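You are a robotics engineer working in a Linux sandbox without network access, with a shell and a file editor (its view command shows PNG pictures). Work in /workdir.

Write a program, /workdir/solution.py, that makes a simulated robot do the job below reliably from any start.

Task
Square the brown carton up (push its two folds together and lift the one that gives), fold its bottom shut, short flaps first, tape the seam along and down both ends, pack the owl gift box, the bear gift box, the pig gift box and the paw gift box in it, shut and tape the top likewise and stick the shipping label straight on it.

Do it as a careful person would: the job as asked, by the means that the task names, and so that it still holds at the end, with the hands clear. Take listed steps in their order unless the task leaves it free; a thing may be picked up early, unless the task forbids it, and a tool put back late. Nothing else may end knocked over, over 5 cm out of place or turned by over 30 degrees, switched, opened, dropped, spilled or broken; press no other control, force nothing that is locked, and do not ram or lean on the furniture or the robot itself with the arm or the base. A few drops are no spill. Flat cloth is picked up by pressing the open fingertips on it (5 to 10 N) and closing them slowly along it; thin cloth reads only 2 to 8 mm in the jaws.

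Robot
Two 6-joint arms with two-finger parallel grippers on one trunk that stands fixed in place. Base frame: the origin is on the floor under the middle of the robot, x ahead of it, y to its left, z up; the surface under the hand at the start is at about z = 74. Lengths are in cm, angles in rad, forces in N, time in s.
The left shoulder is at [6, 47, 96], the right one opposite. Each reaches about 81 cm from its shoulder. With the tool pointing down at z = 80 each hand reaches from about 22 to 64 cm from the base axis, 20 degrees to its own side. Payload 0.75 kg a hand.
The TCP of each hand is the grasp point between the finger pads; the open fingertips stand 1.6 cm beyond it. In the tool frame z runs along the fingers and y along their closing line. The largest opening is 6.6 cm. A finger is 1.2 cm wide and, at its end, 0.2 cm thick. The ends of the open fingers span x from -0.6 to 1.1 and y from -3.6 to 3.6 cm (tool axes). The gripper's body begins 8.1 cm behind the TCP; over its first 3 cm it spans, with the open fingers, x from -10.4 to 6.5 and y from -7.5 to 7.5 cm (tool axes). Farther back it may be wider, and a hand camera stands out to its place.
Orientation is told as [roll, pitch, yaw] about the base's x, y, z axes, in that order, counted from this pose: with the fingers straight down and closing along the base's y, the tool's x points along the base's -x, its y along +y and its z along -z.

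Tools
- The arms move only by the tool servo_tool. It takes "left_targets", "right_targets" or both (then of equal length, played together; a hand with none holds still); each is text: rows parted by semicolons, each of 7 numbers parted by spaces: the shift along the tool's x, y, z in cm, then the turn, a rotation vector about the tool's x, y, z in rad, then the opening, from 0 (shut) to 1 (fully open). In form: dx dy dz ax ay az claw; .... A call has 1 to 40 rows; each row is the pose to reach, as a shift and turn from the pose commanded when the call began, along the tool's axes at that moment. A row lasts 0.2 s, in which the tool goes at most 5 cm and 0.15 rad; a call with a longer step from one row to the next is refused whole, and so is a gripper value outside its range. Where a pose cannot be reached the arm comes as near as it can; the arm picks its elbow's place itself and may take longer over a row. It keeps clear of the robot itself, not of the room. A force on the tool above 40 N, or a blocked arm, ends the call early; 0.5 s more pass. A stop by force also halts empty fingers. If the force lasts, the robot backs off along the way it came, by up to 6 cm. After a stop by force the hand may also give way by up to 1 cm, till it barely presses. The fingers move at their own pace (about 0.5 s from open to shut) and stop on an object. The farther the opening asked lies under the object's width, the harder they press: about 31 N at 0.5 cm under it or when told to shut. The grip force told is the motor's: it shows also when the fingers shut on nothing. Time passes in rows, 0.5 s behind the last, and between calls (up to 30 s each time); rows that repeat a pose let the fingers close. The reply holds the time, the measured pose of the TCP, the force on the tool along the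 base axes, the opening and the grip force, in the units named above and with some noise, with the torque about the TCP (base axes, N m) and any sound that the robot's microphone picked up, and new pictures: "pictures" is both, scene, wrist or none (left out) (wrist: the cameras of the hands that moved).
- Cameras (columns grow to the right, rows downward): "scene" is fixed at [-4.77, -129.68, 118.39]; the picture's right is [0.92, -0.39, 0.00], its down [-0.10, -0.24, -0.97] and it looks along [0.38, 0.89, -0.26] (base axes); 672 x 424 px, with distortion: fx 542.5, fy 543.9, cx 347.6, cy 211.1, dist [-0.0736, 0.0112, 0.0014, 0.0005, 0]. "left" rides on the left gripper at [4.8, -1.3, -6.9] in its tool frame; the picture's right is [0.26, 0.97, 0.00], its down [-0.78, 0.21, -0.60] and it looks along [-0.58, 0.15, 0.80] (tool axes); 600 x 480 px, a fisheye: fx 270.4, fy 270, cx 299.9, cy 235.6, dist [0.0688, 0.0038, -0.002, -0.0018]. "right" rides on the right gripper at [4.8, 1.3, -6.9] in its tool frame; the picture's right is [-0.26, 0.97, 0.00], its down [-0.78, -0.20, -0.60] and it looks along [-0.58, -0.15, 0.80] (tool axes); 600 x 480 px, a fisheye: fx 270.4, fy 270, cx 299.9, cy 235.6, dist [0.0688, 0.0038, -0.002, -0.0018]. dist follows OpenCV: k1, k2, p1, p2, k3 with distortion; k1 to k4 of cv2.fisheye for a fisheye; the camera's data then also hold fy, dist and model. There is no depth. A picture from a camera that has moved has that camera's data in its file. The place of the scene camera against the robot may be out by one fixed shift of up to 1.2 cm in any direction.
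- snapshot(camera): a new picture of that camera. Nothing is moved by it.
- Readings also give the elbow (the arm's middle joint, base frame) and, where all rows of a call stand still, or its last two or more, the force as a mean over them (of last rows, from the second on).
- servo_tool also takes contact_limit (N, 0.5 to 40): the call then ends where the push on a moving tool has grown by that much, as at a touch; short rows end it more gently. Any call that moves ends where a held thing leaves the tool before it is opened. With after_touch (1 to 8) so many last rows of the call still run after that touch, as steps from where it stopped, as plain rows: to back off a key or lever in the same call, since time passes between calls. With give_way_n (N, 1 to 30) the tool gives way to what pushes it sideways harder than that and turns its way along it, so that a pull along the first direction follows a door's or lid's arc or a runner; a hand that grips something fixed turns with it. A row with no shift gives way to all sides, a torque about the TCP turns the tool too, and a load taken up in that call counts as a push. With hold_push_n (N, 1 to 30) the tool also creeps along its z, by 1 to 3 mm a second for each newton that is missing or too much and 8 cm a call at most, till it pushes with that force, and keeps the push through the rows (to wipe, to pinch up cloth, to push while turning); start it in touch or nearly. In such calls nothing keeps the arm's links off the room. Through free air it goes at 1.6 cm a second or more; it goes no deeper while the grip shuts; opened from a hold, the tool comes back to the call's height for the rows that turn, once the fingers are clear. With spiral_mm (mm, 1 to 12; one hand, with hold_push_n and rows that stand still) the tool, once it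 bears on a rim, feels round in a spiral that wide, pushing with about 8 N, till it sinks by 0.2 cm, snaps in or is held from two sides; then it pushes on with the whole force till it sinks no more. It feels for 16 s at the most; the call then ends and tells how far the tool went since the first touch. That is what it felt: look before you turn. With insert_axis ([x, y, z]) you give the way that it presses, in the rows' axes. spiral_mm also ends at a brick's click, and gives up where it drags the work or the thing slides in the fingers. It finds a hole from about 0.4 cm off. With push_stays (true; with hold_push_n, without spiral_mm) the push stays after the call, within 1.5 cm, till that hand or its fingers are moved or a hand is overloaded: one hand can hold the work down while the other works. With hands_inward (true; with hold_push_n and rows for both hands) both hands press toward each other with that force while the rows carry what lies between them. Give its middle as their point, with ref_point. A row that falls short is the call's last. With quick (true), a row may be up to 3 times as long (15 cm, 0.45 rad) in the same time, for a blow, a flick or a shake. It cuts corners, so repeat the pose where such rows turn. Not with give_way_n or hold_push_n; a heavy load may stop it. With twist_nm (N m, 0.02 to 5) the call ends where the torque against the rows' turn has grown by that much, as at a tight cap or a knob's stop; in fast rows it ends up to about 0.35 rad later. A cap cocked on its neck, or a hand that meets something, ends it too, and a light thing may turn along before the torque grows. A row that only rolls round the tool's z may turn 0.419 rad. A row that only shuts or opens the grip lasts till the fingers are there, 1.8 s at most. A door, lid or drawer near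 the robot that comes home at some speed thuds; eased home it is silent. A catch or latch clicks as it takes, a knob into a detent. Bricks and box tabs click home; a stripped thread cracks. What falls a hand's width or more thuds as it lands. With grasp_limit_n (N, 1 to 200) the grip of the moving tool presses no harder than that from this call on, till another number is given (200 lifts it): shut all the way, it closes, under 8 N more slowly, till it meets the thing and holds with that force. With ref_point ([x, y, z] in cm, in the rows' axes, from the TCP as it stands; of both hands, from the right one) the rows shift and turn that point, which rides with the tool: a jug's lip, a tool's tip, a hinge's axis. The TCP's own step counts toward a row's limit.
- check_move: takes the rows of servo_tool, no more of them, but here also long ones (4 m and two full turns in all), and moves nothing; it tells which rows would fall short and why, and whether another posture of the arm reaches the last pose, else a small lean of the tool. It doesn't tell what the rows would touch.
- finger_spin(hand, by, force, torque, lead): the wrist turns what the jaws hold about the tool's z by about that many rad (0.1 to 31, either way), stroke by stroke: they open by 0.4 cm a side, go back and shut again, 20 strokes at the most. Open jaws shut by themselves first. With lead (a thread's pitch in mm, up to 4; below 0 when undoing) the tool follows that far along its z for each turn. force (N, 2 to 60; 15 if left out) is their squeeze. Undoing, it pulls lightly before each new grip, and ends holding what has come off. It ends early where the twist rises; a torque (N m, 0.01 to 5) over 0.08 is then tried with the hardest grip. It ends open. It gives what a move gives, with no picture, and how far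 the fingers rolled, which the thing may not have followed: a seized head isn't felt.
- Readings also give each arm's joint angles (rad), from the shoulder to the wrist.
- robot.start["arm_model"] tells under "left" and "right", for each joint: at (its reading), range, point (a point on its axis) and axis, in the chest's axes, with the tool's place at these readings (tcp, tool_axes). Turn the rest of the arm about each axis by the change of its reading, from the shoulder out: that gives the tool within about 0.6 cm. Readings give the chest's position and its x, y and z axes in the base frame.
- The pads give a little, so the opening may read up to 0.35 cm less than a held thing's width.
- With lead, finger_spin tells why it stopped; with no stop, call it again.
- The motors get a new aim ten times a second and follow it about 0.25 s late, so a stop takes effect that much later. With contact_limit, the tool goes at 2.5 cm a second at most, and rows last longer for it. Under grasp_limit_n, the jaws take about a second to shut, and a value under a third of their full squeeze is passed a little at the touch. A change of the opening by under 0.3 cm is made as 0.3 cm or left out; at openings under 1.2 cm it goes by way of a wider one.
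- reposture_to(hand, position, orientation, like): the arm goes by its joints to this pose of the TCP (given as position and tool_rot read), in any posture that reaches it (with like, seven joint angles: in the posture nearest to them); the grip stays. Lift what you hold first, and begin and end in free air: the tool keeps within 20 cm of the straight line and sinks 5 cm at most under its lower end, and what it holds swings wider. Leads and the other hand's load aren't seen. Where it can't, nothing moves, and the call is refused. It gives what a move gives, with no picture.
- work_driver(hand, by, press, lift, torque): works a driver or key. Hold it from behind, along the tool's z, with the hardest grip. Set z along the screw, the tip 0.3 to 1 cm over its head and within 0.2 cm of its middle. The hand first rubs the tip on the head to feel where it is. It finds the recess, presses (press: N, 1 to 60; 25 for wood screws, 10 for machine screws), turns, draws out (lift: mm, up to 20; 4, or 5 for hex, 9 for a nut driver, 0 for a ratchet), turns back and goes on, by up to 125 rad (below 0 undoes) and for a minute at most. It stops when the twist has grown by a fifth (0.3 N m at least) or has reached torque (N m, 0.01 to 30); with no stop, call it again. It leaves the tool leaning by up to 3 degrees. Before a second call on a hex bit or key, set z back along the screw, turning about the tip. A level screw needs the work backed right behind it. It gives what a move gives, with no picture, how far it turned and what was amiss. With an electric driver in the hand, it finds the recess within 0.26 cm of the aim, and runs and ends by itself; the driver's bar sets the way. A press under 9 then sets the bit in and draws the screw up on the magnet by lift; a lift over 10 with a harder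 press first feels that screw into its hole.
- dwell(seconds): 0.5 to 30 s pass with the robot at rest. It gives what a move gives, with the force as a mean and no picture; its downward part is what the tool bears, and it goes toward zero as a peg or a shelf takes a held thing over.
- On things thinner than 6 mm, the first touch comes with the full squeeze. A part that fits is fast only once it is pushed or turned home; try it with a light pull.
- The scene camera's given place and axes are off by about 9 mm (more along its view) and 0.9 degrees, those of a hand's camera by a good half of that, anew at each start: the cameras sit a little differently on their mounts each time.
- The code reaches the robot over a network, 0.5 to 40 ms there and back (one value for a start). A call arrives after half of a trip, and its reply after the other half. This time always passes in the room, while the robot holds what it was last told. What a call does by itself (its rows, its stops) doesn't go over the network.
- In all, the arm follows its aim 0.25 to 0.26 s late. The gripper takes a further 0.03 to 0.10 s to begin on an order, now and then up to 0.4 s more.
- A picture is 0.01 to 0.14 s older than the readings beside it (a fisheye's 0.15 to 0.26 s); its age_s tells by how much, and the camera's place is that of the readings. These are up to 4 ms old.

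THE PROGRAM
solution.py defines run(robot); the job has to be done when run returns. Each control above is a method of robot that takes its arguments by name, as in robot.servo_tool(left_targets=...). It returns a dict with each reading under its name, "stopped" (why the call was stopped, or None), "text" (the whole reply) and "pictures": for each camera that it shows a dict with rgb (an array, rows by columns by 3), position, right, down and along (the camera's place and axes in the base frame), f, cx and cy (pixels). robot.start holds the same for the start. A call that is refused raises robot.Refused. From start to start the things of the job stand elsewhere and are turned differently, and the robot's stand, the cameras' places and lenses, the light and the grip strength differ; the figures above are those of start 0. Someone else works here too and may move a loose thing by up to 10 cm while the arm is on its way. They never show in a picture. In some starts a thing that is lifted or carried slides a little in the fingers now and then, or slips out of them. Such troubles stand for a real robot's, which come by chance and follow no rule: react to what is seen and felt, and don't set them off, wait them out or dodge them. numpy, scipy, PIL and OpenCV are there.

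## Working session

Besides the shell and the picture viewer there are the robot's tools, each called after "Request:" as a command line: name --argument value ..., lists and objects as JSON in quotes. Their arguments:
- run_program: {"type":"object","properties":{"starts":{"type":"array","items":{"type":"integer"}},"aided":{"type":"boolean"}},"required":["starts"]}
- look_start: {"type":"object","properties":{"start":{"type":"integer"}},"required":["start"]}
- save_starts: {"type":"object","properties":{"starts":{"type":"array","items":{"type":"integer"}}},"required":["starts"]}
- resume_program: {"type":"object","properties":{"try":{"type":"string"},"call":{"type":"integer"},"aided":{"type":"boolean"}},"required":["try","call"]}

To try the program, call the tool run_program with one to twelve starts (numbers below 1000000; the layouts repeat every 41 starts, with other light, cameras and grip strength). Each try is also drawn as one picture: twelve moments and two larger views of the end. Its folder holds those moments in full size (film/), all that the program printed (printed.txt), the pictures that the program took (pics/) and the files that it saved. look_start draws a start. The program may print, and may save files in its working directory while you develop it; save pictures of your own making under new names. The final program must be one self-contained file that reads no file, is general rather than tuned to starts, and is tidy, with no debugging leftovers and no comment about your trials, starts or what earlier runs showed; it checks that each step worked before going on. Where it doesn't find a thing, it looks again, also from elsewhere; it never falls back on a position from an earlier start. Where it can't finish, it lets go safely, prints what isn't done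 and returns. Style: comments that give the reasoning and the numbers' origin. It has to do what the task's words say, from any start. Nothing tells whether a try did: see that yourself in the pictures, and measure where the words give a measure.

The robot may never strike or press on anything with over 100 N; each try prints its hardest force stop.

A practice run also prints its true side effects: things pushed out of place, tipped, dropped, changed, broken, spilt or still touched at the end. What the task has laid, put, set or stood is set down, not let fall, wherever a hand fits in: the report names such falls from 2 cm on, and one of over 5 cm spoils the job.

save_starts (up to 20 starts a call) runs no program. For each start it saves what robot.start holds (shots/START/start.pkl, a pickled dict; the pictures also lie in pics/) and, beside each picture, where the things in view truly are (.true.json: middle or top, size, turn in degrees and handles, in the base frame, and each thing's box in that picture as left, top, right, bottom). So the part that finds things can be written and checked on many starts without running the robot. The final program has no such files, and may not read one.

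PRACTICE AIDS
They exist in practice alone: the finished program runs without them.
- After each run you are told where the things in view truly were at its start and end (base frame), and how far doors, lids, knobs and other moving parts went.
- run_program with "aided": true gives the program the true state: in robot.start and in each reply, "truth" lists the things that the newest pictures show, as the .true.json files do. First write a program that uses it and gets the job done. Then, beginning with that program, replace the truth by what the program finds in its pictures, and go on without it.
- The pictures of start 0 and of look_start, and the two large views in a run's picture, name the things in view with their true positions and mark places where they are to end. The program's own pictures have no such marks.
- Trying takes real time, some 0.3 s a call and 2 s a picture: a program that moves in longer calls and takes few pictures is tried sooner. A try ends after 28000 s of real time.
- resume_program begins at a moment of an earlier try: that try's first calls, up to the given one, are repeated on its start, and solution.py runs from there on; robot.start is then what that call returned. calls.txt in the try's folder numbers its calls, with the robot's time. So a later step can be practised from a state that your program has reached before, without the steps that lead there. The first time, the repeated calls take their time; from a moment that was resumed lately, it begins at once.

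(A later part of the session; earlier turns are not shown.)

```bash
cd /workdir && cmp solution.py final_163.py; sed -n 1,425p p/80_job.py
```

```text
# ==== The job =====================================================================================

GIFT_SQUEEZE = 10  # holds a gift box, and doesn't dent it
DRAG = -9 * Z  # more than the joints' friction can take away
PAT = -6 * Z  # sticks the label, and hardly bends the flap under it
HOLD_DOWN = -18 * Z  # flattens both long flaps, and keeps the carton from sliding under the gun
FLAP_LOOK = LEFT, 38, 60  # from this far and at this slope, both long flaps are wholly in view


# What a hand holds, how wide the fingers stand on it, and how it is put down safely.
Held = namedtuple('Held', 'name thing width put_down')


class Job:
    def __init__(self, robot):
        self.scene = Scene()
        self.things, self.rig = self.scene.things, Rig(robot, self.scene)
        self.eyes = Eyes(self.rig)
        self.folding = self.taping = self.packing = self.packer = self.needed = self.gun_home = None
        self.higher = 0.06  # the fingertips come to rest that much too low
        self.droop = 0.0  # how much lower the gun's roller hangs under its push
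        self.risings = ()  # how far the walls may have risen
        self.complaints = ''  # what has gone wrong so far
        self.unsure = ()  # flaps that may stand anyhow if the step breaks off
        self.held, self.troubles = {}, (Trouble, robot.Refused)

    @property
    def carton(self):
        return self.things['carton']

    @carton.setter
    def carton(self, carton):
        self.things['carton'] = carton

    def reach(self, name, plans, *claws, alone=True):
        """Takes the hands to the starts of their plans and looks again from there, since a thing
        may be moved while they are on their way. Returns the plans, put right by that look, or
        none if it was."""
        before, sides = self.things[name].pose, [plan.side for plan in plans]
        if least_room(plans) < -1.5:
            if alone:  # it may have been seen wrongly
                self.eyes.find(name, sides[0])
            raise Trouble(f'there is no room for the hands at the {name}')
        self.rig.rest(*(side for side in SIDES if alone and side not in sides))
        for plan, claw in sorted(zip(plans, claws), key=lambda pair: self.rig.rests(pair[0].side)):
            self.rig.travel(plan.side, plan.path[0], claw)
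        if not self.eyes.glance(name, *sides, 'scene'):
            self.eyes.find(name, sides[0])
        elif near(before, self.things[name].pose, 1.5, 6):
            return [plan._replace(path=self.things[name].pose @ inv(before) @ plan.path) for plan in plans]
        return []

    def approach(self, name, planner, *claws, alone=True):
        """Plans and reaches until the thing is found where it was planned for."""
        for _ in range(3):
            plans = planner(self.things[name])
            if plans := self.reach(name, [plans] if isinstance(plans, Plan) else plans, *claws, alone=alone):
                return plans
        raise Trouble(f'the {name} is not where it seemed to be')

    def carry(self, side, name, put_down):
        hand, thing = self.rig.hands[side], self.things.pop(name)
        hand.hold(thing, inv(thing.pose) @ hand.now)
        self.held[side] = Held(name, thing, hand.width, partial(put_down, side))

    def see_load(self, side, *cameras):
        name, thing, width, _ = self.held[side]
        grip = self.eyes.grip_on(side, name, thing, side, *cameras)
        expect(self.rig.hands[side].width > width / 2, f'the {name} has slipped out')
        return grip

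    def release(self, side, claw, thing=None):
        hand, held = self.rig.hands[side], self.held.pop(side)
        self.things[held.name] = thing or held.thing.but(pose=hand.now @ inv(hand.load.grip))
        hand.load = Load()
        self.rig.grip(side, claw)

    def lower(self, side):
        """Sets the load down on the table under the hand."""
        hand = self.rig.hands[side]
        bulk = moved(hand.now, hand.load.bulk)
        self.rig.move({side: [at(z=TABLE - (bulk[:, 2] - 0.6 * bulk[:, 3]).min()) @ hand.now]}, 5)
        self.release(side, 0.6)
        self.rig.back_off(side)

    # ---- Making room

    def lay_out(self):
        """Chooses where each step is done as if the gift boxes weren't there."""
        self.eyes.survey()
        clear = self.scene.without(*GIFT_SIZES)
        self.taping, plans = choose_taping_spot(clear)
        self.folding, folding = choose_folding_spot(clear, self.taping)
        squaring, opening = choose_squaring_spot(clear, self.carton, self.folding)
        for self.packer in SIDES:  # the left hand is nearer to the boxes, the right one to the carton
            self.packing, packing = choose_packing_spot(clear, self.taping, self.packer)
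            if least_room(packing[:len(GIFT_SIZES)]) > 0.3:
                break
        cartons = (self.taping, self.folding, self.packing.but(pose=self.packing.pose @ at(2)), self.packing,
                   Flat(squaring.pose @ at(0, 7)))
        bulk = np.vstack([plan.swept.reshape(-1, 5) for plan in plans + folding + opening + packing]
                         + [moved(carton.pose, carton.bulk) for carton in cartons])
        self.needed = bulk[bulk[:, 2] - bulk[:, 3] < TABLE + 7]

    def in_the_way(self, name):
        gift = self.things[name]
        later = self.scene.without(carton=self.packing)
        return (gap_between(moved(gift.pose, gift.bulk), self.needed) < 2
                or plan_take_gift(later, name, self.packer).cost > 1.5)

    def make_room(self):
        """A box that the packing hand can't take is first passed to it by the other one."""
        ways = list(itertools.product(SLOTS, SIDES))
        while ways := [way for way in ways if self.in_the_way(way[0])]:
            name, side = min(ways, key=lambda way: (
                plan_take_gift(self.scene, *way).cost + 3 * (way[1] != self.packer)))
            self.take_gift(name, side)
            self.park_gift(side)
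            ways = [way for way in ways if way not in ((name, side), (name, OTHER[self.packer]))]

    def take_gift(self, name, side, carton=None):
        rig, hand = self.rig, self.rig.hands[side]
        plan, = self.approach(name, lambda _: plan_take_gift(self.scene, name, side, carton), 1.0)
        before = self.things[name].pose
        rig.glide({side: plan.path[1:2]})
        expect(self.eyes.glance(name, side) and near(before, self.things[name].pose, 1.5, 10),
               f'the {name} box is not under the hand')
        goal = self.things[name].pose @ inv(before) @ plan.path[2]
        rig.move({side: [goal @ at(z=-4), goal]}, 4, contact_limit=12)
        expect(hand.miss[2] < self.things[name].half[2] - 0.5, f'a finger met the {name} box')
        expect(4.3 < rig.grip(side, 0, GIFT_SQUEEZE) < 5.9, f'the {name} box is not in the fingers')
        self.carry(side, name, self.park_gift)
        rig.move({side: plan_lift(self.scene, hand).path})

    def park_gift(self, side):
        rig, gift = self.rig, self.held[side].thing
        scene = self.scene.without(later=self.packing) if side == self.packer else self.scene
        plan = plan_park_gift(scene, gift, side, rig.hands[side].load.grip, self.needed, self.packer)
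        spot = plan.path[-1] @ inv(rig.hands[side].load.grip)
        rig.travel(side, plan.path[0])
        grip = self.see_load(side)
        rig.move({side: at(z=vec(2, -0.2)) @ spot @ grip}, 5)
        self.release(side, 1.0, gift.but(pose=spot))
        rig.glide({side: [spot @ grip @ at(z=-8)]})

    # ---- Squaring up

    def drag(self, chooser, down=DRAG):
        """The carton doesn't follow exactly, so its goal is chosen anew after each stroke."""
        rig = self.rig

        def stroke(side, path, *_):
            sunk = rig.press(side, path[1], down) @ inv(path[1])
            ways = np.gradient(place(path[1:-1]), axis=0)
            pulls = [down + 0.4 * norm(down) * way / max(norm(way), 1.3) for way in ways]  # the table's friction
            return side, [*map(Push, sunk @ path[1:-1], pulls), Push(sunk @ path[-2], down), *path[-2:]]

        for _ in range(6):
            goal = chooser()
            strokes, squared = plan_drag(self.scene, self.carton, goal), isinstance(goal, Carton)
            if not strokes:
                return
            if plans := self.reach('carton', strokes[0], *[float(squared)] * 2):
                rig.move(dict(itertools.starmap(stroke, reversed(plans))), 5)
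                self.carton = self.carton.but(pose=plans[0].path[-1] @ inv(plans[0].path[0]) @ self.carton.pose)
                if squared:
                    self.eyes.find('carton', RIGHT, 30, 80)
                else:
                    self.see_walls()

    def touch_table(self, side, pose):
        """Sets the fingertips down at about this pose, and tells where they have met the table."""
        self.rig.glide({side: [at(z=2) @ pose]}, 5)
        expect(self.rig.move({side: [at(z=-2.5) @ pose]}, 2, contact_limit=5), 'the table is not felt')
        return self.rig.hands[side].now

    def raise_walls(self):
        """The left fingertips stand on the table as a stop. The right ones push the other fold
        toward them and lift it, then lead it round, pressing toward its crease to stay on it.

        The push opens the carton only if it meets the fold within about 0.15 cm of its middle. The
        way in which a try fails tells whether the next must be higher, lower or gentler. A fold that
        has risen already can't be met so exactly, and is caught between half open fingers.
        """
        rig, fork = self.rig, isinstance(self.carton, Carton)
        left, right = self.approach('carton', lambda carton: plan_square(self.scene, *flattened(carton)),
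                                    0, 0.45 * fork)
        flat, risen = flattened(self.carton)
        turn, hardest = flat.pose[:3, :3], hardest_squeeze(flat) - 1.5 * self.complaints.count('blocked')
        for further in (at(), at(*turn @ (0, 1.2, 0))):
            stop = self.touch_table(LEFT, further @ left.path[1])
            if stop[2, 3] < TABLE + 0.65:  # else they may stand on the carton
                break
        lift = turn @ (0, 2, 0.5) if fork else (self.touch_table(RIGHT, right.path[1])[2, 3] - TABLE + self.higher) * Z
        beside, fold = at(*lift) @ (right.path[2], further @ right.path[3])
        for _ in range(2):  # each time trims the hand to the height
            rig.glide({RIGHT: [at(z=1) @ beside, beside, at(*turn @ (0, 0.9, 0)) @ beside]}, 4)
        rig.move({LEFT: [Push(stop, -8 * Z)], RIGHT: [fold]}, 3)

        def spoke(angle):
            return turn @ (0, cos(angle), -sin(angle))

        def pushes(angle, less=0, deeper=0):
            squeeze = np.interp(angle, (10, 30, 80, 110, OVERBEND), (hardest, 9, 7, 7, 3)) - less
            diagonal = WIDTH * spoke(angle) + LENGTH * spoke(0)
            force = squeeze * diagonal / norm(diagonal) + np.interp(angle, (10, 80), (0, 8)) * spoke(angle)
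            return (Push(stop, -0.5 * squeeze * spoke(0) - 8 * Z),
                    Push(at(*2 * WIDTH * spoke(risen) - (2 * WIDTH - deeper) * spoke(angle)) @ fold, force))

        def squeeze_along(angles, less=0, stay=0):
            """Tells how far apart the folds are then."""
            angles = np.maximum(angles, risen)
            rig.move(dict(zip(SIDES, zip(*(pushes(angle, less) for angle in angles)))), 3, stay)
            if rig.right.miss @ spoke(angles[-1]) > 1.8:
                self.higher -= 0.15
                raise Trouble('the fingertips slipped over the fold')
            return apart(rig.left.now, rig.right.now)[0]

        def too_low(way_back, why):
            self.higher += 0.15
            squeeze_along(way_back, 3)
            raise Trouble(why)

        self.risings = 8, 22, 40, 60, 80
        # At 30 degrees the folds are 1.3 cm nearer to each other, unless the carton only tilts.
        shut = squeeze_along((risen, 5), stay=8) - 0.6
        if squeeze_along((14, 22, 30)) > shut and not fork:
            too_low((22, 14, 7, risen), 'the carton does not open')
        squeeze_along(range(40, 81, 10))
        self.carton = raised(Flat(flat.pose @ at(0, SLIDE + 1)), 90)
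        # Without its stop the carton slides off unless it is pinned down. The right hand has come
        # from below, so its joints' friction may bear all its push until it has turned back by 0.3 cm.
        pin, *arc = (pushes(angle, deeper=rig.right.miss @ spoke(80) + back)[1]
                     for angle, back in np.linspace((80, 0.3), (OVERBEND, 0), 6))
        rig.move({RIGHT: [pin]}, 1, stay=3)
        if rig.right.miss @ spoke(80) > 0.3:
            too_low(range(70, 20, -10), 'the fingertips slide down the wall')
        rig.move({LEFT: [stop, *at(*place(stop - left.path[1])) @ left.path[2:]]})
        rig.move({RIGHT: arc}, 4)
        rig.wait(15)
        rig.move({RIGHT: [Push(pose, force * share) for share, (_, (pose, force)) in
                          zip((0.6, 0.4, 0.3, 0.2, 0), map(pushes, (125, 115, 105, 95, 85)))]}, 3)
        rig.glide({RIGHT: [at(*turn @ (0, -4, 4)) @ rig.right.aim]})

    def see_walls(self):
        """How far the short walls have risen."""
        flat, _ = flattened(self.carton)
        shapes = [flat, *(raised(flat, angle) for angle in self.risings)]
        flat, risen = flattened(self.eyes.find('carton', RIGHT, 30, 60, shapes))
        if risen < 5:
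            self.carton = flat
        return risen

    def square_up(self):
        for enough in (83, 83, 78, 78):  # folding the flaps draws the last few degrees straight
            if self.see_walls() > enough:
                return
            self.drag(lambda: choose_squaring_spot(self.scene, self.carton, self.folding)[0])
            self.raise_walls()
        raise Trouble('the carton does not stay square')

    def stand_up(self):
        """If the carton has slid out of the right hand's reach, the left one does it."""
        def goal(side):
            return self.carton.put_at(self.packing if self.carton.floored or side == LEFT else self.folding)

        def planner(tube):
            left, right = (plan_stand(self.scene, tube, goal(side), side) for side in SIDES)
            return right if right.room > min(left.room, 0.2) else left

        if self.carton.upright:
            return
        (side, path, *_), = self.approach('carton', planner, 0.9)
        rig, standing = self.rig, goal(side)
        rig.move({side: path[1:2]}, 5)
        self.pinch(side)
        rig.move({side: path[2:-1]})
        self.release(side, 0.6, standing)
        rig.glide({side: path[-1:]})

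    def pinch(self, side):
        if not 0.1 < self.rig.grip(side, 0) < 0.7:
            self.rig.grip(side, 0.6)
            raise Trouble('the flap is not in the fingers')
        self.carry(side, 'carton', self.lower)

    # ---- Folding

    def slide(self, side, goal, leaving=None):
        """`leaving` is the way out for the other hand, if that is still at the carton."""
        rig, beside = self.rig, self.rig.hands[OTHER[side]].bulk() if leaving else NOTHING
        plan, = self.approach('carton', lambda carton: plan_slide(self.scene, carton, goal, side, beside),
                              0.6, alone=not leaving)
        rig.move({side: plan.path[1:2]}, 6)
        self.pinch(side)
        if leaving:
            rig.glide(leaving)
        rig.move({side: plan.path[2:-1]}, 6)
        self.release(side, 0.6)
        rig.glide({side: plan.path[-1:]})

    def lead_to(self, goal, within=1.5):
        for _ in range(4):
            carton = self.eyes.find('carton', LEFT, or_else=self.carton.sheared())
            goal = carton.put_at(goal)
            if near(carton.pose, goal.pose, within, 3.3 * within):
                return
            self.slide(RIGHT, goal)
        raise Trouble('the carton does not get to its place')

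    def pull_square(self):
        """The walls' four creases take about 7 N along the line between the hands."""
        rig, plans = self.rig, self.approach('carton', partial(plan_pull_square, self.scene), 0.6, 0.6)
        middle = place(plans[0].path + plans[1].path) / 2

        def follow(keys, pull=0):
            outward = {side: (place(path) - middle)[keys] for side, path, *_ in plans}
            rig.move({side: [Push(pose, pull * way / norm(way)) for pose, way in zip(path[keys], outward[side])]
                      for side, path, *_ in plans}, 5)

        follow([1])
        try:
            expect(all(0.1 < rig.grip(side, 0) < 0.7 for side in SIDES), 'the flap is not in the fingers')
            follow(range(2, 6), 7)
            rig.wait(15)
            follow([6, 7])
        finally:
            for side in SIDES:
                rig.grip(side, 0.6)
        follow([8])
        self.carton = self.carton.but(skew=0)

    def bend(self, pair, angle, seconds, rest):
        """Holds a pair of flaps at an angle until their creases have set, to come to `rest`. A flap
        takes about 4 N."""
        plans = self.approach('carton', lambda carton: plan_bend(self.scene, carton, pair, angle), 0, 0)
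        ways = {}
        for plan in plans:
            steps = np.diff(place(plan.path), axis=0)
            pushes = np.clip(1.35 * np.arange(-1, len(steps) - 1), 0, 4) / np.maximum(norm(steps), 0.1)
            ways[plan.side] = list(map(Push, plan.path[1:], steps * pushes[:, None]))
        self.unsure = pair
        self.rig.move(ways, 5)
        expect(all(norm(hand.miss) < 2 for hand in self.rig.hands.values()), 'a flap is jammed')
        self.rig.wait(seconds)
        self.rig.glide({plan.side: plan.path[::-1] for plan in plans})
        self.carton, unbent = self.carton.with_flaps(pair, rest), self.carton.sheared()
        self.eyes.find('carton', *FLAP_LOOK, unbent)
        self.unsure = ()
        return self.carton.flaps[list(pair)].mean()

    def splay(self, pair, rest):
        if self.carton.flaps[list(pair)].max() > rest / 2:
            self.bend(pair, SPLAY[rest], 10, rest)

    def fold_short(self):
        """The long flaps jam on short ones that stand more than about 6 degrees open, so these are
        overbent, for which the long ones must make way. Without a floor the carton would shear under
        the first, level part of that push, which is therefore done while they still keep it square."""
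        self.lead_to(self.folding)
        if not self.carton.floored and self.carton.flaps[list(SHORT)].min() < 30:
            if self.carton.skew < -10 and self.carton.flaps.max() < 20:
                self.pull_square()
                self.lead_to(self.folding)
            expect(self.bend(SHORT, 90, 5, 58) > 20, 'the carton has slipped from between the hands')
        self.splay(LONG, EASED)
        for more in (0, 6, 12):
            if self.bend(SHORT, SHORT_FOLD + more, 25, 90) > 85:
                return
        raise Trouble('the short flaps spring open')

    def fold_long(self):
        self.lead_to(self.taping)
        expect(self.bend(LONG, LONG_FOLD, 20, 53) > 42, 'the long flaps spring open')

    # ---- Taping

    def right_gun(self):
        """A gun that has slipped out may lie anyhow."""
        rig = self.rig
        for _ in range(6):
            gun = self.eyes.find('gun', RIGHT, 32, 70, self.things['gun'].fallen())
            if gun.upright and plan_take_gun(self.scene, gun).room > 0:
                return
            plan, = self.approach('gun', lambda gun: plan_right_gun(self.scene, gun, self.gun_home), 0.9)
            rig.move({RIGHT: plan.path[1:2]}, 6)
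            if rig.grip(RIGHT, 0) > 1.4:
                rig.move({RIGHT: plan.path[2:-1]}, 6)
            rig.grip(RIGHT, 1.0)
            self.things['gun'] = Gun(rig.right.now @ inv(plan.path[1]) @ self.things['gun'].pose).fallen()[0]
            rig.glide({RIGHT: [rig.right.aim @ inv(plan.path[-2]) @ plan.path[-1]]})

    def take_gun(self):
        rig = self.rig
        if self.gun_home:
            self.right_gun()
        expect(self.eyes.find('gun', RIGHT, 24, 80).upright, 'the gun does not lie on its proper side')
        plan, = self.approach('gun', partial(plan_take_gun, self.scene), 0.8)
        rig.move({RIGHT: plan.path[1:]}, 6)
        expect(1.4 < rig.grip(RIGHT, 0) < 2.6, 'the handle is not in the fingers')
        self.gun_home = self.gun_home or self.things['gun']
        self.carry(RIGHT, 'gun', partial(self.put_gun_back, inv(self.things['gun'].pose) @ rig.right.now))
        rig.move({RIGHT: [at(z=8) @ rig.right.aim]})

    def put_gun_back(self, first_grip, side):
        rig, hand = self.rig, self.rig.hands[side]
        rig.travel(side, plan_put_gun(self.gun_home, first_grip, hand.load.grip)[1][0])
        spot, path = plan_put_gun(self.gun_home, first_grip, self.see_load(side, 'scene'))
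        rig.travel(side, path[0])
        rig.move({side: path[1:]}, 6)
        self.release(side, 0.8, Gun(spot))
        self.gun_home = None
        rig.glide({side: [at(z=13) @ hand.aim]})

    def return_gun(self):
        if self.gun_home and RIGHT not in self.held:
            self.take_gun()
        if self.gun_home:
            self.held[RIGHT].put_down()

    def taping_spot(self, within=2.0):
        """Where the carton stands, if the gun still gets round it there."""
        spot = self.carton.put_at(self.taping)
```

View /workdir/runs/164_start261/film.png

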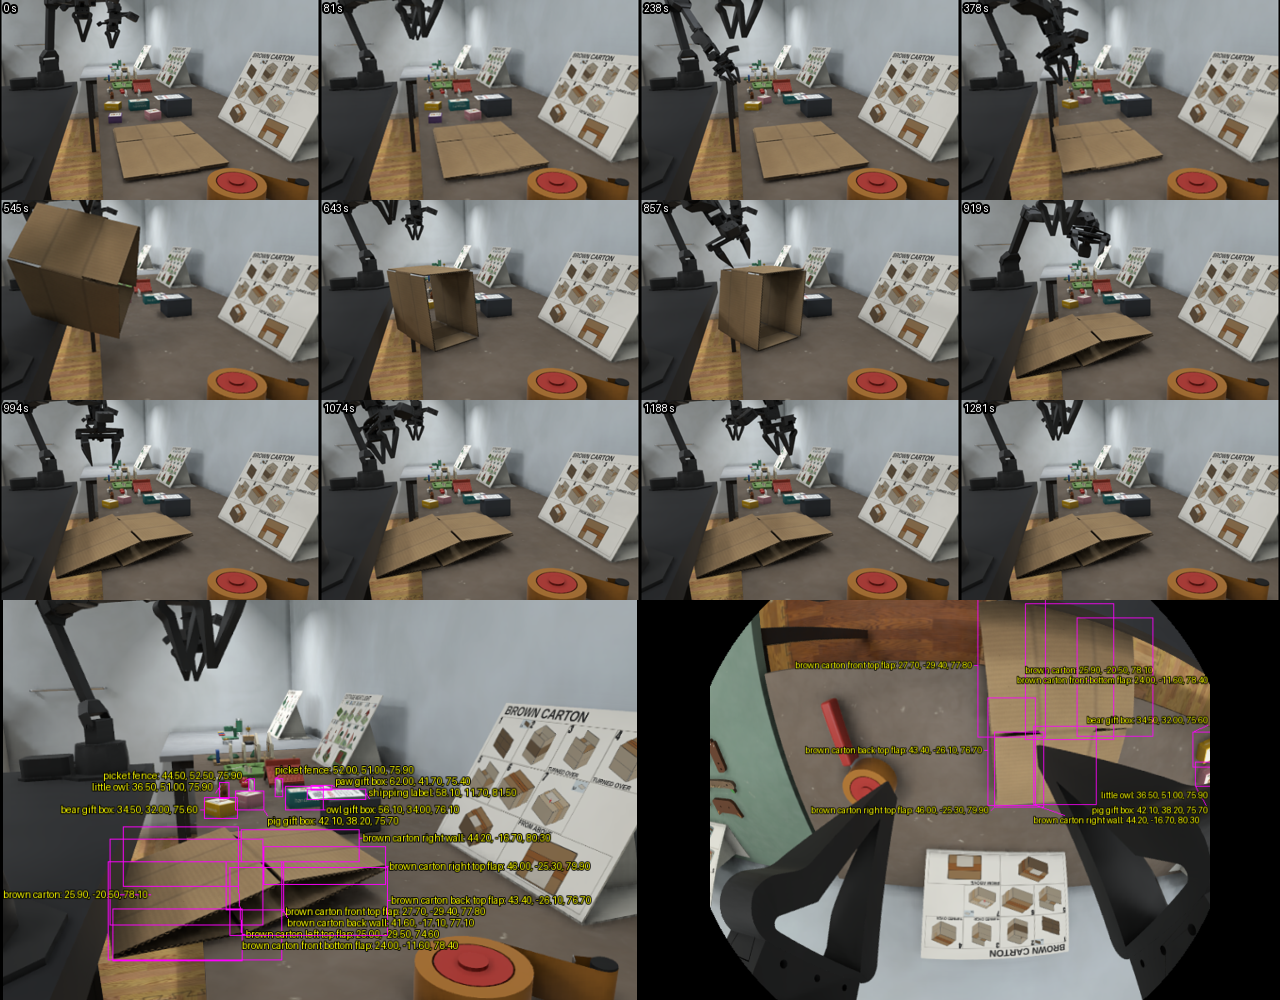

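```bash
cd /workdir && cat tmp/m3.py tmp/jb.py tmp/cl.py tmp/v4.py; cat mkf.py
```

```text
import sys
exec(open('/workdir/tmp/jb.py').read())
for n in map(int, sys.argv[1:]):
    j = job_of(156, n); print(n, 'fold', told(j.folding), 'tape', told(j.taping), 'pack', told(j.packing), j.packer, [h.faults.round(1) for h in eyes_after_survey((156, n)).rig.hands.values()], flush=True)
exec(open('/workdir/d2.py').read())
def job_of(r, n):
    E = eyes_after_survey((r, n)); f = f'/workdir/tmp/job{r}_{n}.pkl'
    job = Job(SimpleNamespace(Refused=KeyError, start=shot(0)[0])); job.things.update(E.scene.things); job.scene.edge, job.scene.bare = E.scene.edge, E.scene.bare
    if not os.path.exists(f):
        job.eyes.survey = lambda: 0; job.lay_out(); pickle.dump({k: freeze(getattr(job, k)) for k in ('folding', 'taping', 'packing', 'packer', 'needed')}, open(f, 'wb'))
    for k, v in pickle.load(open(f, 'rb')).items(): setattr(job, k, thaw(v))
    return job
import sys, glob, os
r, s, t0, t1 = map(int, sys.argv[1:]); d = f'/workdir/runs/{r:03d}_start{s}'
P = sorted(glob.glob(d + '/pics/*.png'), key=lambda f: (int(os.path.basename(f).split('_')[0]), f))[3:]; out = []
for l in map(str.split, open(d + '/calls.txt')):
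    p = P.pop(0).split('_')[-1][0].upper() if l[3] == 'snapshot' else ''
    if t0 < float(l[1]) < t1: out.append(f'{l[0]}{p}' if p else f"{l[0]}:{float(l[1]):.0f}" + 'd' * (l[3] == 'dwell'))
print(' '.join(out))
import sys
exec(open('/workdir/d2.py').read())
fs, names = [], []
for a in sys.argv[3:]:
    r, s, ns = a.split(':'); P = call_pics((int(r), int(s)))
    fs += [P[int(n)] for n in ns.split(',')]; names += ns.split(',')
sheet(fs, int(sys.argv[1]), int(sys.argv[2]), names)
"""mkf.py RUN START CALL STEP LAST 'carton expr' [add]: dev build that resumes a final run"""
exec(open('/workdir/d2.py').read())
import zlib, py_compile
r, n, call, first, last = map(int, sys.argv[1:6]); E = eyes_after_survey((r, n)); f = f'/workdir/tmp/job{r}_{n}.pkl'
job = Job(SimpleNamespace(Refused=KeyError, start=shot(0)[0])); job.things.update(E.scene.things); job.scene.edge, job.scene.bare = E.scene.edge, E.scene.bare
if not os.path.exists(f):
    job.eyes.survey = lambda: 0; job.lay_out(); pickle.dump({k: freeze(getattr(job, k)) for k in ('folding', 'taping', 'packing', 'packer', 'needed')}, open(f, 'wb'))
J = pickle.load(open(f, 'rb')); folding, taping, packing = (thaw(J[k]) for k in ('folding', 'taping', 'packing')); T = job.things
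for g in GIFT_SIZES: del T[g]
C = lambda spot, *f, fl=False: Carton(None, f, fl).put_at(spot)
T['carton'] = eval(sys.argv[6]); print('folding', told(folding), 'taping', told(taping), 'packing', told(packing))
S = dict(call=call, t=0, things={k: freeze(v) for k, v in T.items()}, map=(job.scene.edge, job.scene.bare), eyes=(E.mounts, E.casts), job=J, hands={s: dict(faults=h.faults) for s, h in E.rig.hands.items()})
s = ''.join(open(f).read() for f in sorted(glob.glob('/workdir/p/[1-8]*.py')) + ['truth.py', 'dev_log.py', 'dev_job.py'] + sys.argv[7:])
s += f"""
RESUME = {zlib.compress(pickle.dumps(S))!r}
FIRST, LAST, RESCUE, QUIET = {first}, {last}, 0, 0
_restore = restore
def restore(job, S):
    _restore(job, S)
    for h in job.rig.hands.values(): h.read(job.rig.robot.start); h.halt()
"""
open('/workdir/solution.py', 'w').write(s); py_compile.compile('/workdir/solution.py', doraise=True)
```

```bash
cd /workdir && export OMP_NUM_THREADS=1 OPENBLAS_NUM_THREADS=1 && sed -i 's/156/164/g' tmp/m3.py && (nohup python3 tmp/m3.py 261 259 > tmp/m3a.txt 2>&1 &) ; (cd /workdir; OMP_NUM_THREADS=1 OPENBLAS_NUM_THREADS=1 nohup python3 tmp/m3.py 257 > tmp/m3b.txt 2>&1 &); python3 tmp/cl.py 164 261 360 680; echo; python3 tmp/cl.py 164 257 440 560; echo; python3 tmp/cl.py 164 259 640 900; cat p/40_rig.py; sed -n '/def let_go/,/def run/p' p/80_job.py
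```

```text
190:362 191:363 192:366 193:366 194:372 195:376 196:377 197:378d 198R 199S 200:384 201:387 202:388d 203L 204R 205S 206:391 207:393 208:395 209:397 210:399 211:401 212:403 213:407 214:410 215:416 216:418 217:422 218:427 219:442d 220:448 221:449 222:452 223:453 224:454d 225R 226S 227:483 228:484d 229R 230S 231:512 232:513d 233R 234S 235:545 236:546d 237R 238S 239:578d 240:580 241:581d 242R 243S 244:609 245:610d 246R 247S 248:642 249:643d 250R 251S 252:675 253:676d 254R 255S

213:441d 214:446 215:448 216:454 217:456 218:457d 219R 220S 221:487 222:489d 223:492 224:494 225:496d 226:499 227:501 228:503d 229:506 230:508 231:510d 232:513 233:515 234:517d 235:520 236:522 237:524d 238:527 239:528 240:530d 241:534 242:536 243:538d 244:541 245:546

303:641 304:644 305:645 306:647 307:651 308:655 309:656d 310L 311S 312:661 313:663 314:664d 315L 316R 317S 318:672 319:693d 320:698 321:700 322:702 323:703d 324L 325S 326:710d 327:711 328:712d 329L 330S 331:718 332:722 333:723d 334R 335S 336:726 337:728 338:730 339:732 340:733 341:738 342:742 343:742d 344L 345S 346:746 347:748 348:749d 349L 350R 351S 352:757 353:778d 354:783 355:785 356:787 357:788d 358L 359S 360:796d 361:798 362:799d 363L 364S 365:804 366:806 367:807d 368R 369S 370:810 371:812 372:814 373:816 374:817 375:820 376:824 377:825d 378L 379S 380:831 381:834 382:835d 383L 384R 385S 386:843 387:863d 388:868 389:871 390:872 391:874d 392L 393S 394:879d 395:883 396:884d 397L 398S 399:891 400:894 401:895d 402R 403S 404:898 405:900
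# ==== Driving the arms ============================================================================
# The joints are springs with friction. Each is sent further than it is meant to go: by what its
# friction holds back, by what it sags, and by what a wanted push or a load bends it. The figures
# come from comparing commands with readings, in free air and pressing on the table.

FRICTION = vec(0.2, 0.63, 0.4, 0.3, 0.3, 0.3)
SAG = vec(0, 0.23, 0.11, 0, 0, 0)
STIFFNESS = vec(6000, 24000, 22000, 7800, 3700, 1040)  # N cm for each radian
JAW = 6.6
REST = {side: at(30, -38 * MIRROR[side], 106) @ pointing(20 * MIRROR[side], 0) for side in SIDES}

# A waypoint with the force that the hand is to exert there.
Push = namedtuple('Push', 'pose force')
# What a hand carries, in the hand's frame; `contact` is the point with which it pushes.
Load = namedtuple('Load', 'bulk grip weight balance contact', defaults=[NOTHING, None, 0.0, 0 * Z, 0 * Z])


class Hand:
    """One hand: where it is meant to be (`aim`), was sent (`sent`) and is (`now`)."""

    def __init__(self, side, reply):
        self.side, self.load, self.faults = side, Load(), np.zeros(9)
        self.read(reply)
        self.claw = min(self.width / JAW, 1.0)
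        self.halt()

    def read(self, reply):
        roll, pitch, turn = np.degrees(reply[self.side + '_tool_rot'])
        self.reading = at(*reply[self.side + '_position']) @ rz(turn) @ ry(pitch) @ rx(roll) @ DOWN @ TIP
        self.now = truly(self.side, self.reading, self.faults)
        self.width = reply[self.side + '_width']

    def correct(self, faults):
        self.faults = self.faults + faults
        now = truly(self.side, self.reading, self.faults)
        self.aim, self.now = now @ inv(self.now) @ self.aim, now

    def halt(self):
        self.aim, self.sent = self.now, self.reading
        self.force, self.drag = 0 * Z, SAG / FRICTION

    @property
    def miss(self):
        return place((self.now - self.aim) @ at(*self.load.contact))

    def hold(self, thing, grip):
        self.load = Load(moved(inv(grip), thing.bulk), grip, thing.WEIGHT,
                         *apply(inv(grip), [thing.BALANCE, thing.CONTACT]))

    def trim(self, share):
        """Rows count from the robot's last command, which is never told. A hand that rests off
        its aim in free air shows that this lies elsewhere than thought."""
        self.sent = self.sent @ blend(at(), inv(self.aim) @ self.now, share)

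    def bulk(self):
        return arm_bulk(self.side, posture(self.side, self.now)[0], self.claw, self.load.bulk)

    def commands(self, poses, forces):
        """What to send so that the hand passes through these poses with these forces."""
        joints = posture(self.side, at(*-self.faults[6:]) @ [self.aim, *poses])[0]
        drags = []
        for step in wrap(np.diff(joints, axis=0)):
            self.drag = np.clip(self.drag + step / 0.23, -1, 1)
            drags.append(self.drag)
        joints = joints[1:]
        points = [self.load.contact, self.load.balance]
        nudged = tip_at(self.side, joints[:, None] + np.degrees(1e-4) * np.eye(6))
        levers = (apply(nudged, points) - apply(tip_at(self.side, joints), points)[:, None]) / 1e-4
        torques = np.einsum('njk,nk->nj', levers[:, :, 0], forces)
        torques += levers[:, :, 1, 2] * self.load.weight
        joints = joints - self.faults[:6] + FRICTION * drags - SAG + np.degrees(torques / STIFFNESS)
        return tip_at(self.side, np.clip(joints, JOINT_LOW, JOINT_HIGH))


class Rig:
    def __init__(self, robot, scene):
        self.robot, self.scene = robot, scene
        self.hands = {side: Hand(side, robot.start) for side in SIDES}
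        self.left, self.right = self.hands.values()
        self.heard = ''

    def take(self, reply):
        for hand in self.hands.values():
            hand.read(reply)
        self.heard += str(reply.get('heard', ''))
        return reply

    def wait(self, seconds):
        calls = int(np.ceil(seconds / 30))
        for _ in range(calls):
            self.take(self.robot.dwell(seconds=max(seconds / calls, 0.5)))

    def send(self, commands, **limits):
        """Plays poses row by row. Tells whether a touch that was asked for ended them early."""
        for first in range(0, len(next(iter(commands.values()))), 40):
            rows = {}
            for side, poses in commands.items():
                hand, poses = self.hands[side], poses[first:first + 40]
                steps = to_steps(TIP @ inv(hand.sent) @ poses @ inv(TIP))
                rows[side + '_targets'] = '; '.join(
                    ' '.join('%.4f' % v for v in (*s[:3], *np.radians(s[3:]), hand.claw))
                    for s in steps)
                hand.sent = poses[-1]
            reply = self.take(self.robot.servo_tool(**rows, **limits))
            why = reply['stopped'] or next((key for key in reply if 'out of reach' in key), None)
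            if why:
                touched = 'contact_limit' in limits and 'as much as was asked' in why
                for side in SIDES:
                    if side in commands or side + ' hand' in why:
                        self.hands[side].halt()
                expect(touched, why)
                return True
        return False

    def move(self, ways, speed=8.0, stay=0, **limits):
        """Takes the hands straight from waypoint to waypoint, in step with each other.

        `ways` gives each hand its poses or pushes. A row lasts 0.2 s; in it a hand turns at most
        6.5 degrees and its push changes by at most 1.5 N, which bends the arm by up to 1.3 cm.
        """
        keys = {side: [Push(self.hands[side].aim, self.hands[side].force)]
                + [key if isinstance(key, Push) else Push(key, 0 * Z) for key in way]
                for side, way in ways.items()}
        poses, forces = ({side: [] for side in ways} for _ in range(2))
        for k in range(1, max(map(len, keys.values()))):
            legs = {side: (way[min(k, len(way)) - 1], way[min(k, len(way) - 1)])
                    for side, way in keys.items()}
            rows = max(max(*np.divide(apart(a.pose, b.pose), (0.2 * speed, min(0.7 * speed, 6.5))),
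                           norm(b.force - a.force) / 1.5, 1) for a, b in legs.values())
            shares = np.linspace(0, 1, int(np.ceil(rows)) + 1)[1:]
            for side, (a, b) in legs.items():
                poses[side] += list(blend(a.pose, b.pose, shares))
                forces[side] += list(a.force + np.outer(shares, b.force - a.force))
        commands = {}
        for side in ways:
            hand = self.hands[side]
            commands[side] = hand.commands(poses[side] + poses[side][-1:] * stay,
                                           np.array(forces[side] + forces[side][-1:] * stay))
            hand.aim, hand.force = keys[side][-1]
        # A trim, or friction that changes sides, may make a step too long for one row.
        legs = {side: list(zip([self.hands[side].sent, *way], way)) for side, way in commands.items()}
        rows = np.max([[np.divide(apart(*leg), (4.5, 8)) for leg in way] for way in legs.values()], (0, 2))
        return self.send({side: np.concatenate([blend(*leg, np.linspace(0, 1, int(n) + 2)[1:])
                                                for leg, n in zip(way, rows)])
                          for side, way in legs.items()}, **limits)

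    def glide(self, ways, speed=8.0):
        """A move that ends in free air, where the hands can be trimmed."""
        self.move(ways, speed)
        for side in ways:
            hand = self.hands[side]
            if not near(hand.aim, hand.now, 1.5, 6):
                hand.trim(1)
                self.move({side: [hand.aim]})
            hand.trim(0.6)

    def grip(self, side, claw, force=200):
        """Opens or shuts the fingers and tells the width at which they stand."""
        hand = self.hands[side]
        hand.claw = claw
        self.move({side: [Push(hand.aim, hand.force)]}, stay=3 if force == 200 else 7,
                  grasp_limit_n=force)
        return hand.width

    def press(self, side, pose, force, within=2.0):
        """Presses on a surface that is thought to lie at `pose`, and tells where it does lie.

        The arm is a spring, so the force is right only once the aim is where the hand is held.
        """
        hand, along, found = self.hands[side], force / norm(force), pose
        self.move({side: [Push(pose, hand.force if hand.force.any() else 0.3 * force), Push(pose, force)]}, 5)
        for _ in range(3):
            sunk = hand.miss @ along
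            found = at(*sunk * along) @ found
            expect(apart(found, pose)[0] < within, f'the {side} hand met no surface where expected')
            self.move({side: [Push(found, force)]})
            if abs(hand.miss @ along) < 0.2:
                break
        return found

    def travel(self, side, goal, claw=None):
        """Takes a hand to a pose in free air, round whatever is in the way."""
        hand = self.hands[side]
        if claw is None or hand.load.grip is not None:
            claw = hand.claw
        route = self.route(hand, goal, max(claw, hand.claw))
        hand.claw, poses = claw, []
        for first, last in zip(route, route[1:]):
            probe = tip_at(side, np.linspace(first, last, 21))
            rows = max(20 * np.max(np.transpose(apart(probe[:-1], probe[1:])) / (3.4, 6.3)),
                       np.abs(last - first).max() / 10)
            poses += list(tip_at(side, np.linspace(first, last, int(rows) + 2)[1:]))
        self.glide({side: poses}, 18)

    def route(self, hand, goal, claw):
        """Postures between which the joints can run evenly with 3 cm to spare, or near the two
        ends with as much as there is. Ways round are drawn at random, mostly with the arm raised."""
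        side, load = hand.side, hand.load.bulk
        ends, span = posture(side, np.array([hand.aim, goal]))
        expect(joint_room(ends[1], span[1]) > -0.3, f'a pose is out of the {side} arm\'s reach')
        least_joint_room = min(*joint_room(ends, span), 3) - 0.5
        blocks, beside = self.scene.blocks(), self.hands[OTHER[side]].bulk()
        end_bulk = arm_bulk(side, ends, claw, load)

        def gaps(bulk):
            return np.concatenate([self.scene.gaps(bulk, blocks, bare=-1), gap_to_itself(bulk, load)[..., None] + 2,
                                   gap_between(bulk, beside)[..., None] - 1], -1)

        def spare_at(joints):
            bulk, needed = arm_bulk(side, joints, claw, load), 3.0
            for end in end_bulk:
                gone = norm(bulk[..., :3] - end[:, :3]).max(-1, keepdims=True)
                needed = np.minimum(needed, gaps(end) + 0.15 * gone - 0.7)
            outward = apply(rz(-MIRROR[side] * joints[..., 0]) @ at(*-SHOULDER[side]) @ links(side, joints)[2], [0 * Z])
            return np.minimum(gaps(bulk) - needed, outward[..., 0] - 6).min(-1)

        def spare(routes, samples):
            return spare_at(np.linspace(routes[:, :-1], routes[:, 1:], samples)).min((0, 2))

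        def low_route():
            """The even way, with each pose raised or lowered to be low, free and near the one before."""
            heights = np.arange(-40, 25, 2)
            joints, span = posture(side, at(z=heights) @ tip_at(side, np.linspace(*ends, 36))[1:-1, None])
            lack = np.maximum(least_joint_room - joint_room(joints, span), -spare_at(joints))
            routes, sums = ends[None, :1], 0
            for stage, costs in zip([*joints, ends[1:]], [*heights + 60 * np.maximum(lack + 1, 0) ** 2, 0]):
                totals = sums + norm(stage[:, None] - routes[:, -1]) ** 2 / 6
                routes, sums = np.hstack([routes[totals.argmin(1)], stage[:, None]]), totals.min(1) + costs
            return routes[0]

        # A load is carried low, so that it doesn't fall far if it slips.
        if hand.load.weight and spare((route := low_route())[None], 4)[0] > -1.2:
            return route
        if spare(ends[None], 60)[0] >= 0:
            return ends
        nearest, most = None, -np.inf
        for spread in np.linspace(0.5, 2, 10):
            shares = np.sort(np.clip(self.scene.random.uniform(-0.4, 1.4, (30, 2, 6)), 0, 1), 1)
            vias = ends[0] + shares * (ends[1] - ends[0])
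            vias += spread * self.scene.random.normal((0, -14, -6, 0, 0, 0), (6, 12, 14, 8, 12, 8), vias.shape)
            routes = np.insert(np.clip(vias, JOINT_LOW + 6, JOINT_HIGH - 6), [0, 2], ends, axis=1)
            lengths = norm(np.diff(routes, axis=1) * (2, 2, 1.5, 1, 1, 0.7)).sum(1)
            rough = spare(routes, 8)
            for i in np.argsort(lengths - 1000 * np.minimum(rough, 0))[:3]:
                fine = spare(routes[[i]], 40)[0]
                if fine >= 0:
                    return routes[i]
                if fine > most:
                    nearest, most = routes[i], fine
        expect(most > -1.5, f'the {side} hand finds no free way')
        return nearest

    def back_off(self, side):
        """Out of whatever a hand was doing: back along its fingers, and up."""
        hand = self.hands[side]
        if hand.now[2, 3] < TABLE + 28:
            back = hand.now @ at(z=-5)
            self.move({side: [hand.now, back, at(z=8) @ back]}, 5)

    def rests(self, side):
        return near(self.hands[side].aim, REST[side], 3, 10)

    def rest(self, *sides):
        for side in sides:
            if not self.rests(side):
                self.travel(side, REST[side], 1.0)


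    def let_go(self):
        """Takes the hands out of a step that went wrong, puts down what they hold, and looks at
        what the step may have left in disorder."""
        rig, fallen = self.rig, {}
        rig.wait(1.5)
        for side in (RIGHT, LEFT):
            held, hand = self.held.get(side), rig.hands[side]
            if held and hand.width < held.width / 2:
                shapes = held.thing.but(pose=hand.now @ inv(hand.load.grip)).fallen()
                fallen[held.name] = side, 34, 75, shapes[1:]
                self.release(side, 1.0, shapes[0])
            if side not in self.held or held.name != 'carton':
                with suppress(*self.troubles):
                    rig.back_off(side)
        for held in list(self.held.values()):
            held.put_down()
        for name, search in fallen.items():
            self.eyes.find(name, *search)
        if self.unsure:
            self.eyes.find('carton', *FLAP_LOOK, [self.carton.with_flaps(self.unsure, angles)
                                                  for angles in lattice(*[(-20, 20, 55)] * 2)])
        self.unsure = ()

    def attempt(self, title, step):
        """What has failed three times is tried in other ways than the one that seems best."""
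        for failures in range(8):
            self.scene.whim = 3.0 * (failures >= 3)
            try:
                step()
                return True
            except self.troubles as trouble:
                print(f'Could not {title}: {trouble}')
                self.complaints += str(trouble)
            with suppress(*self.troubles):
                self.let_go()
            if self.held:
                break
        return False


def run(robot):
```

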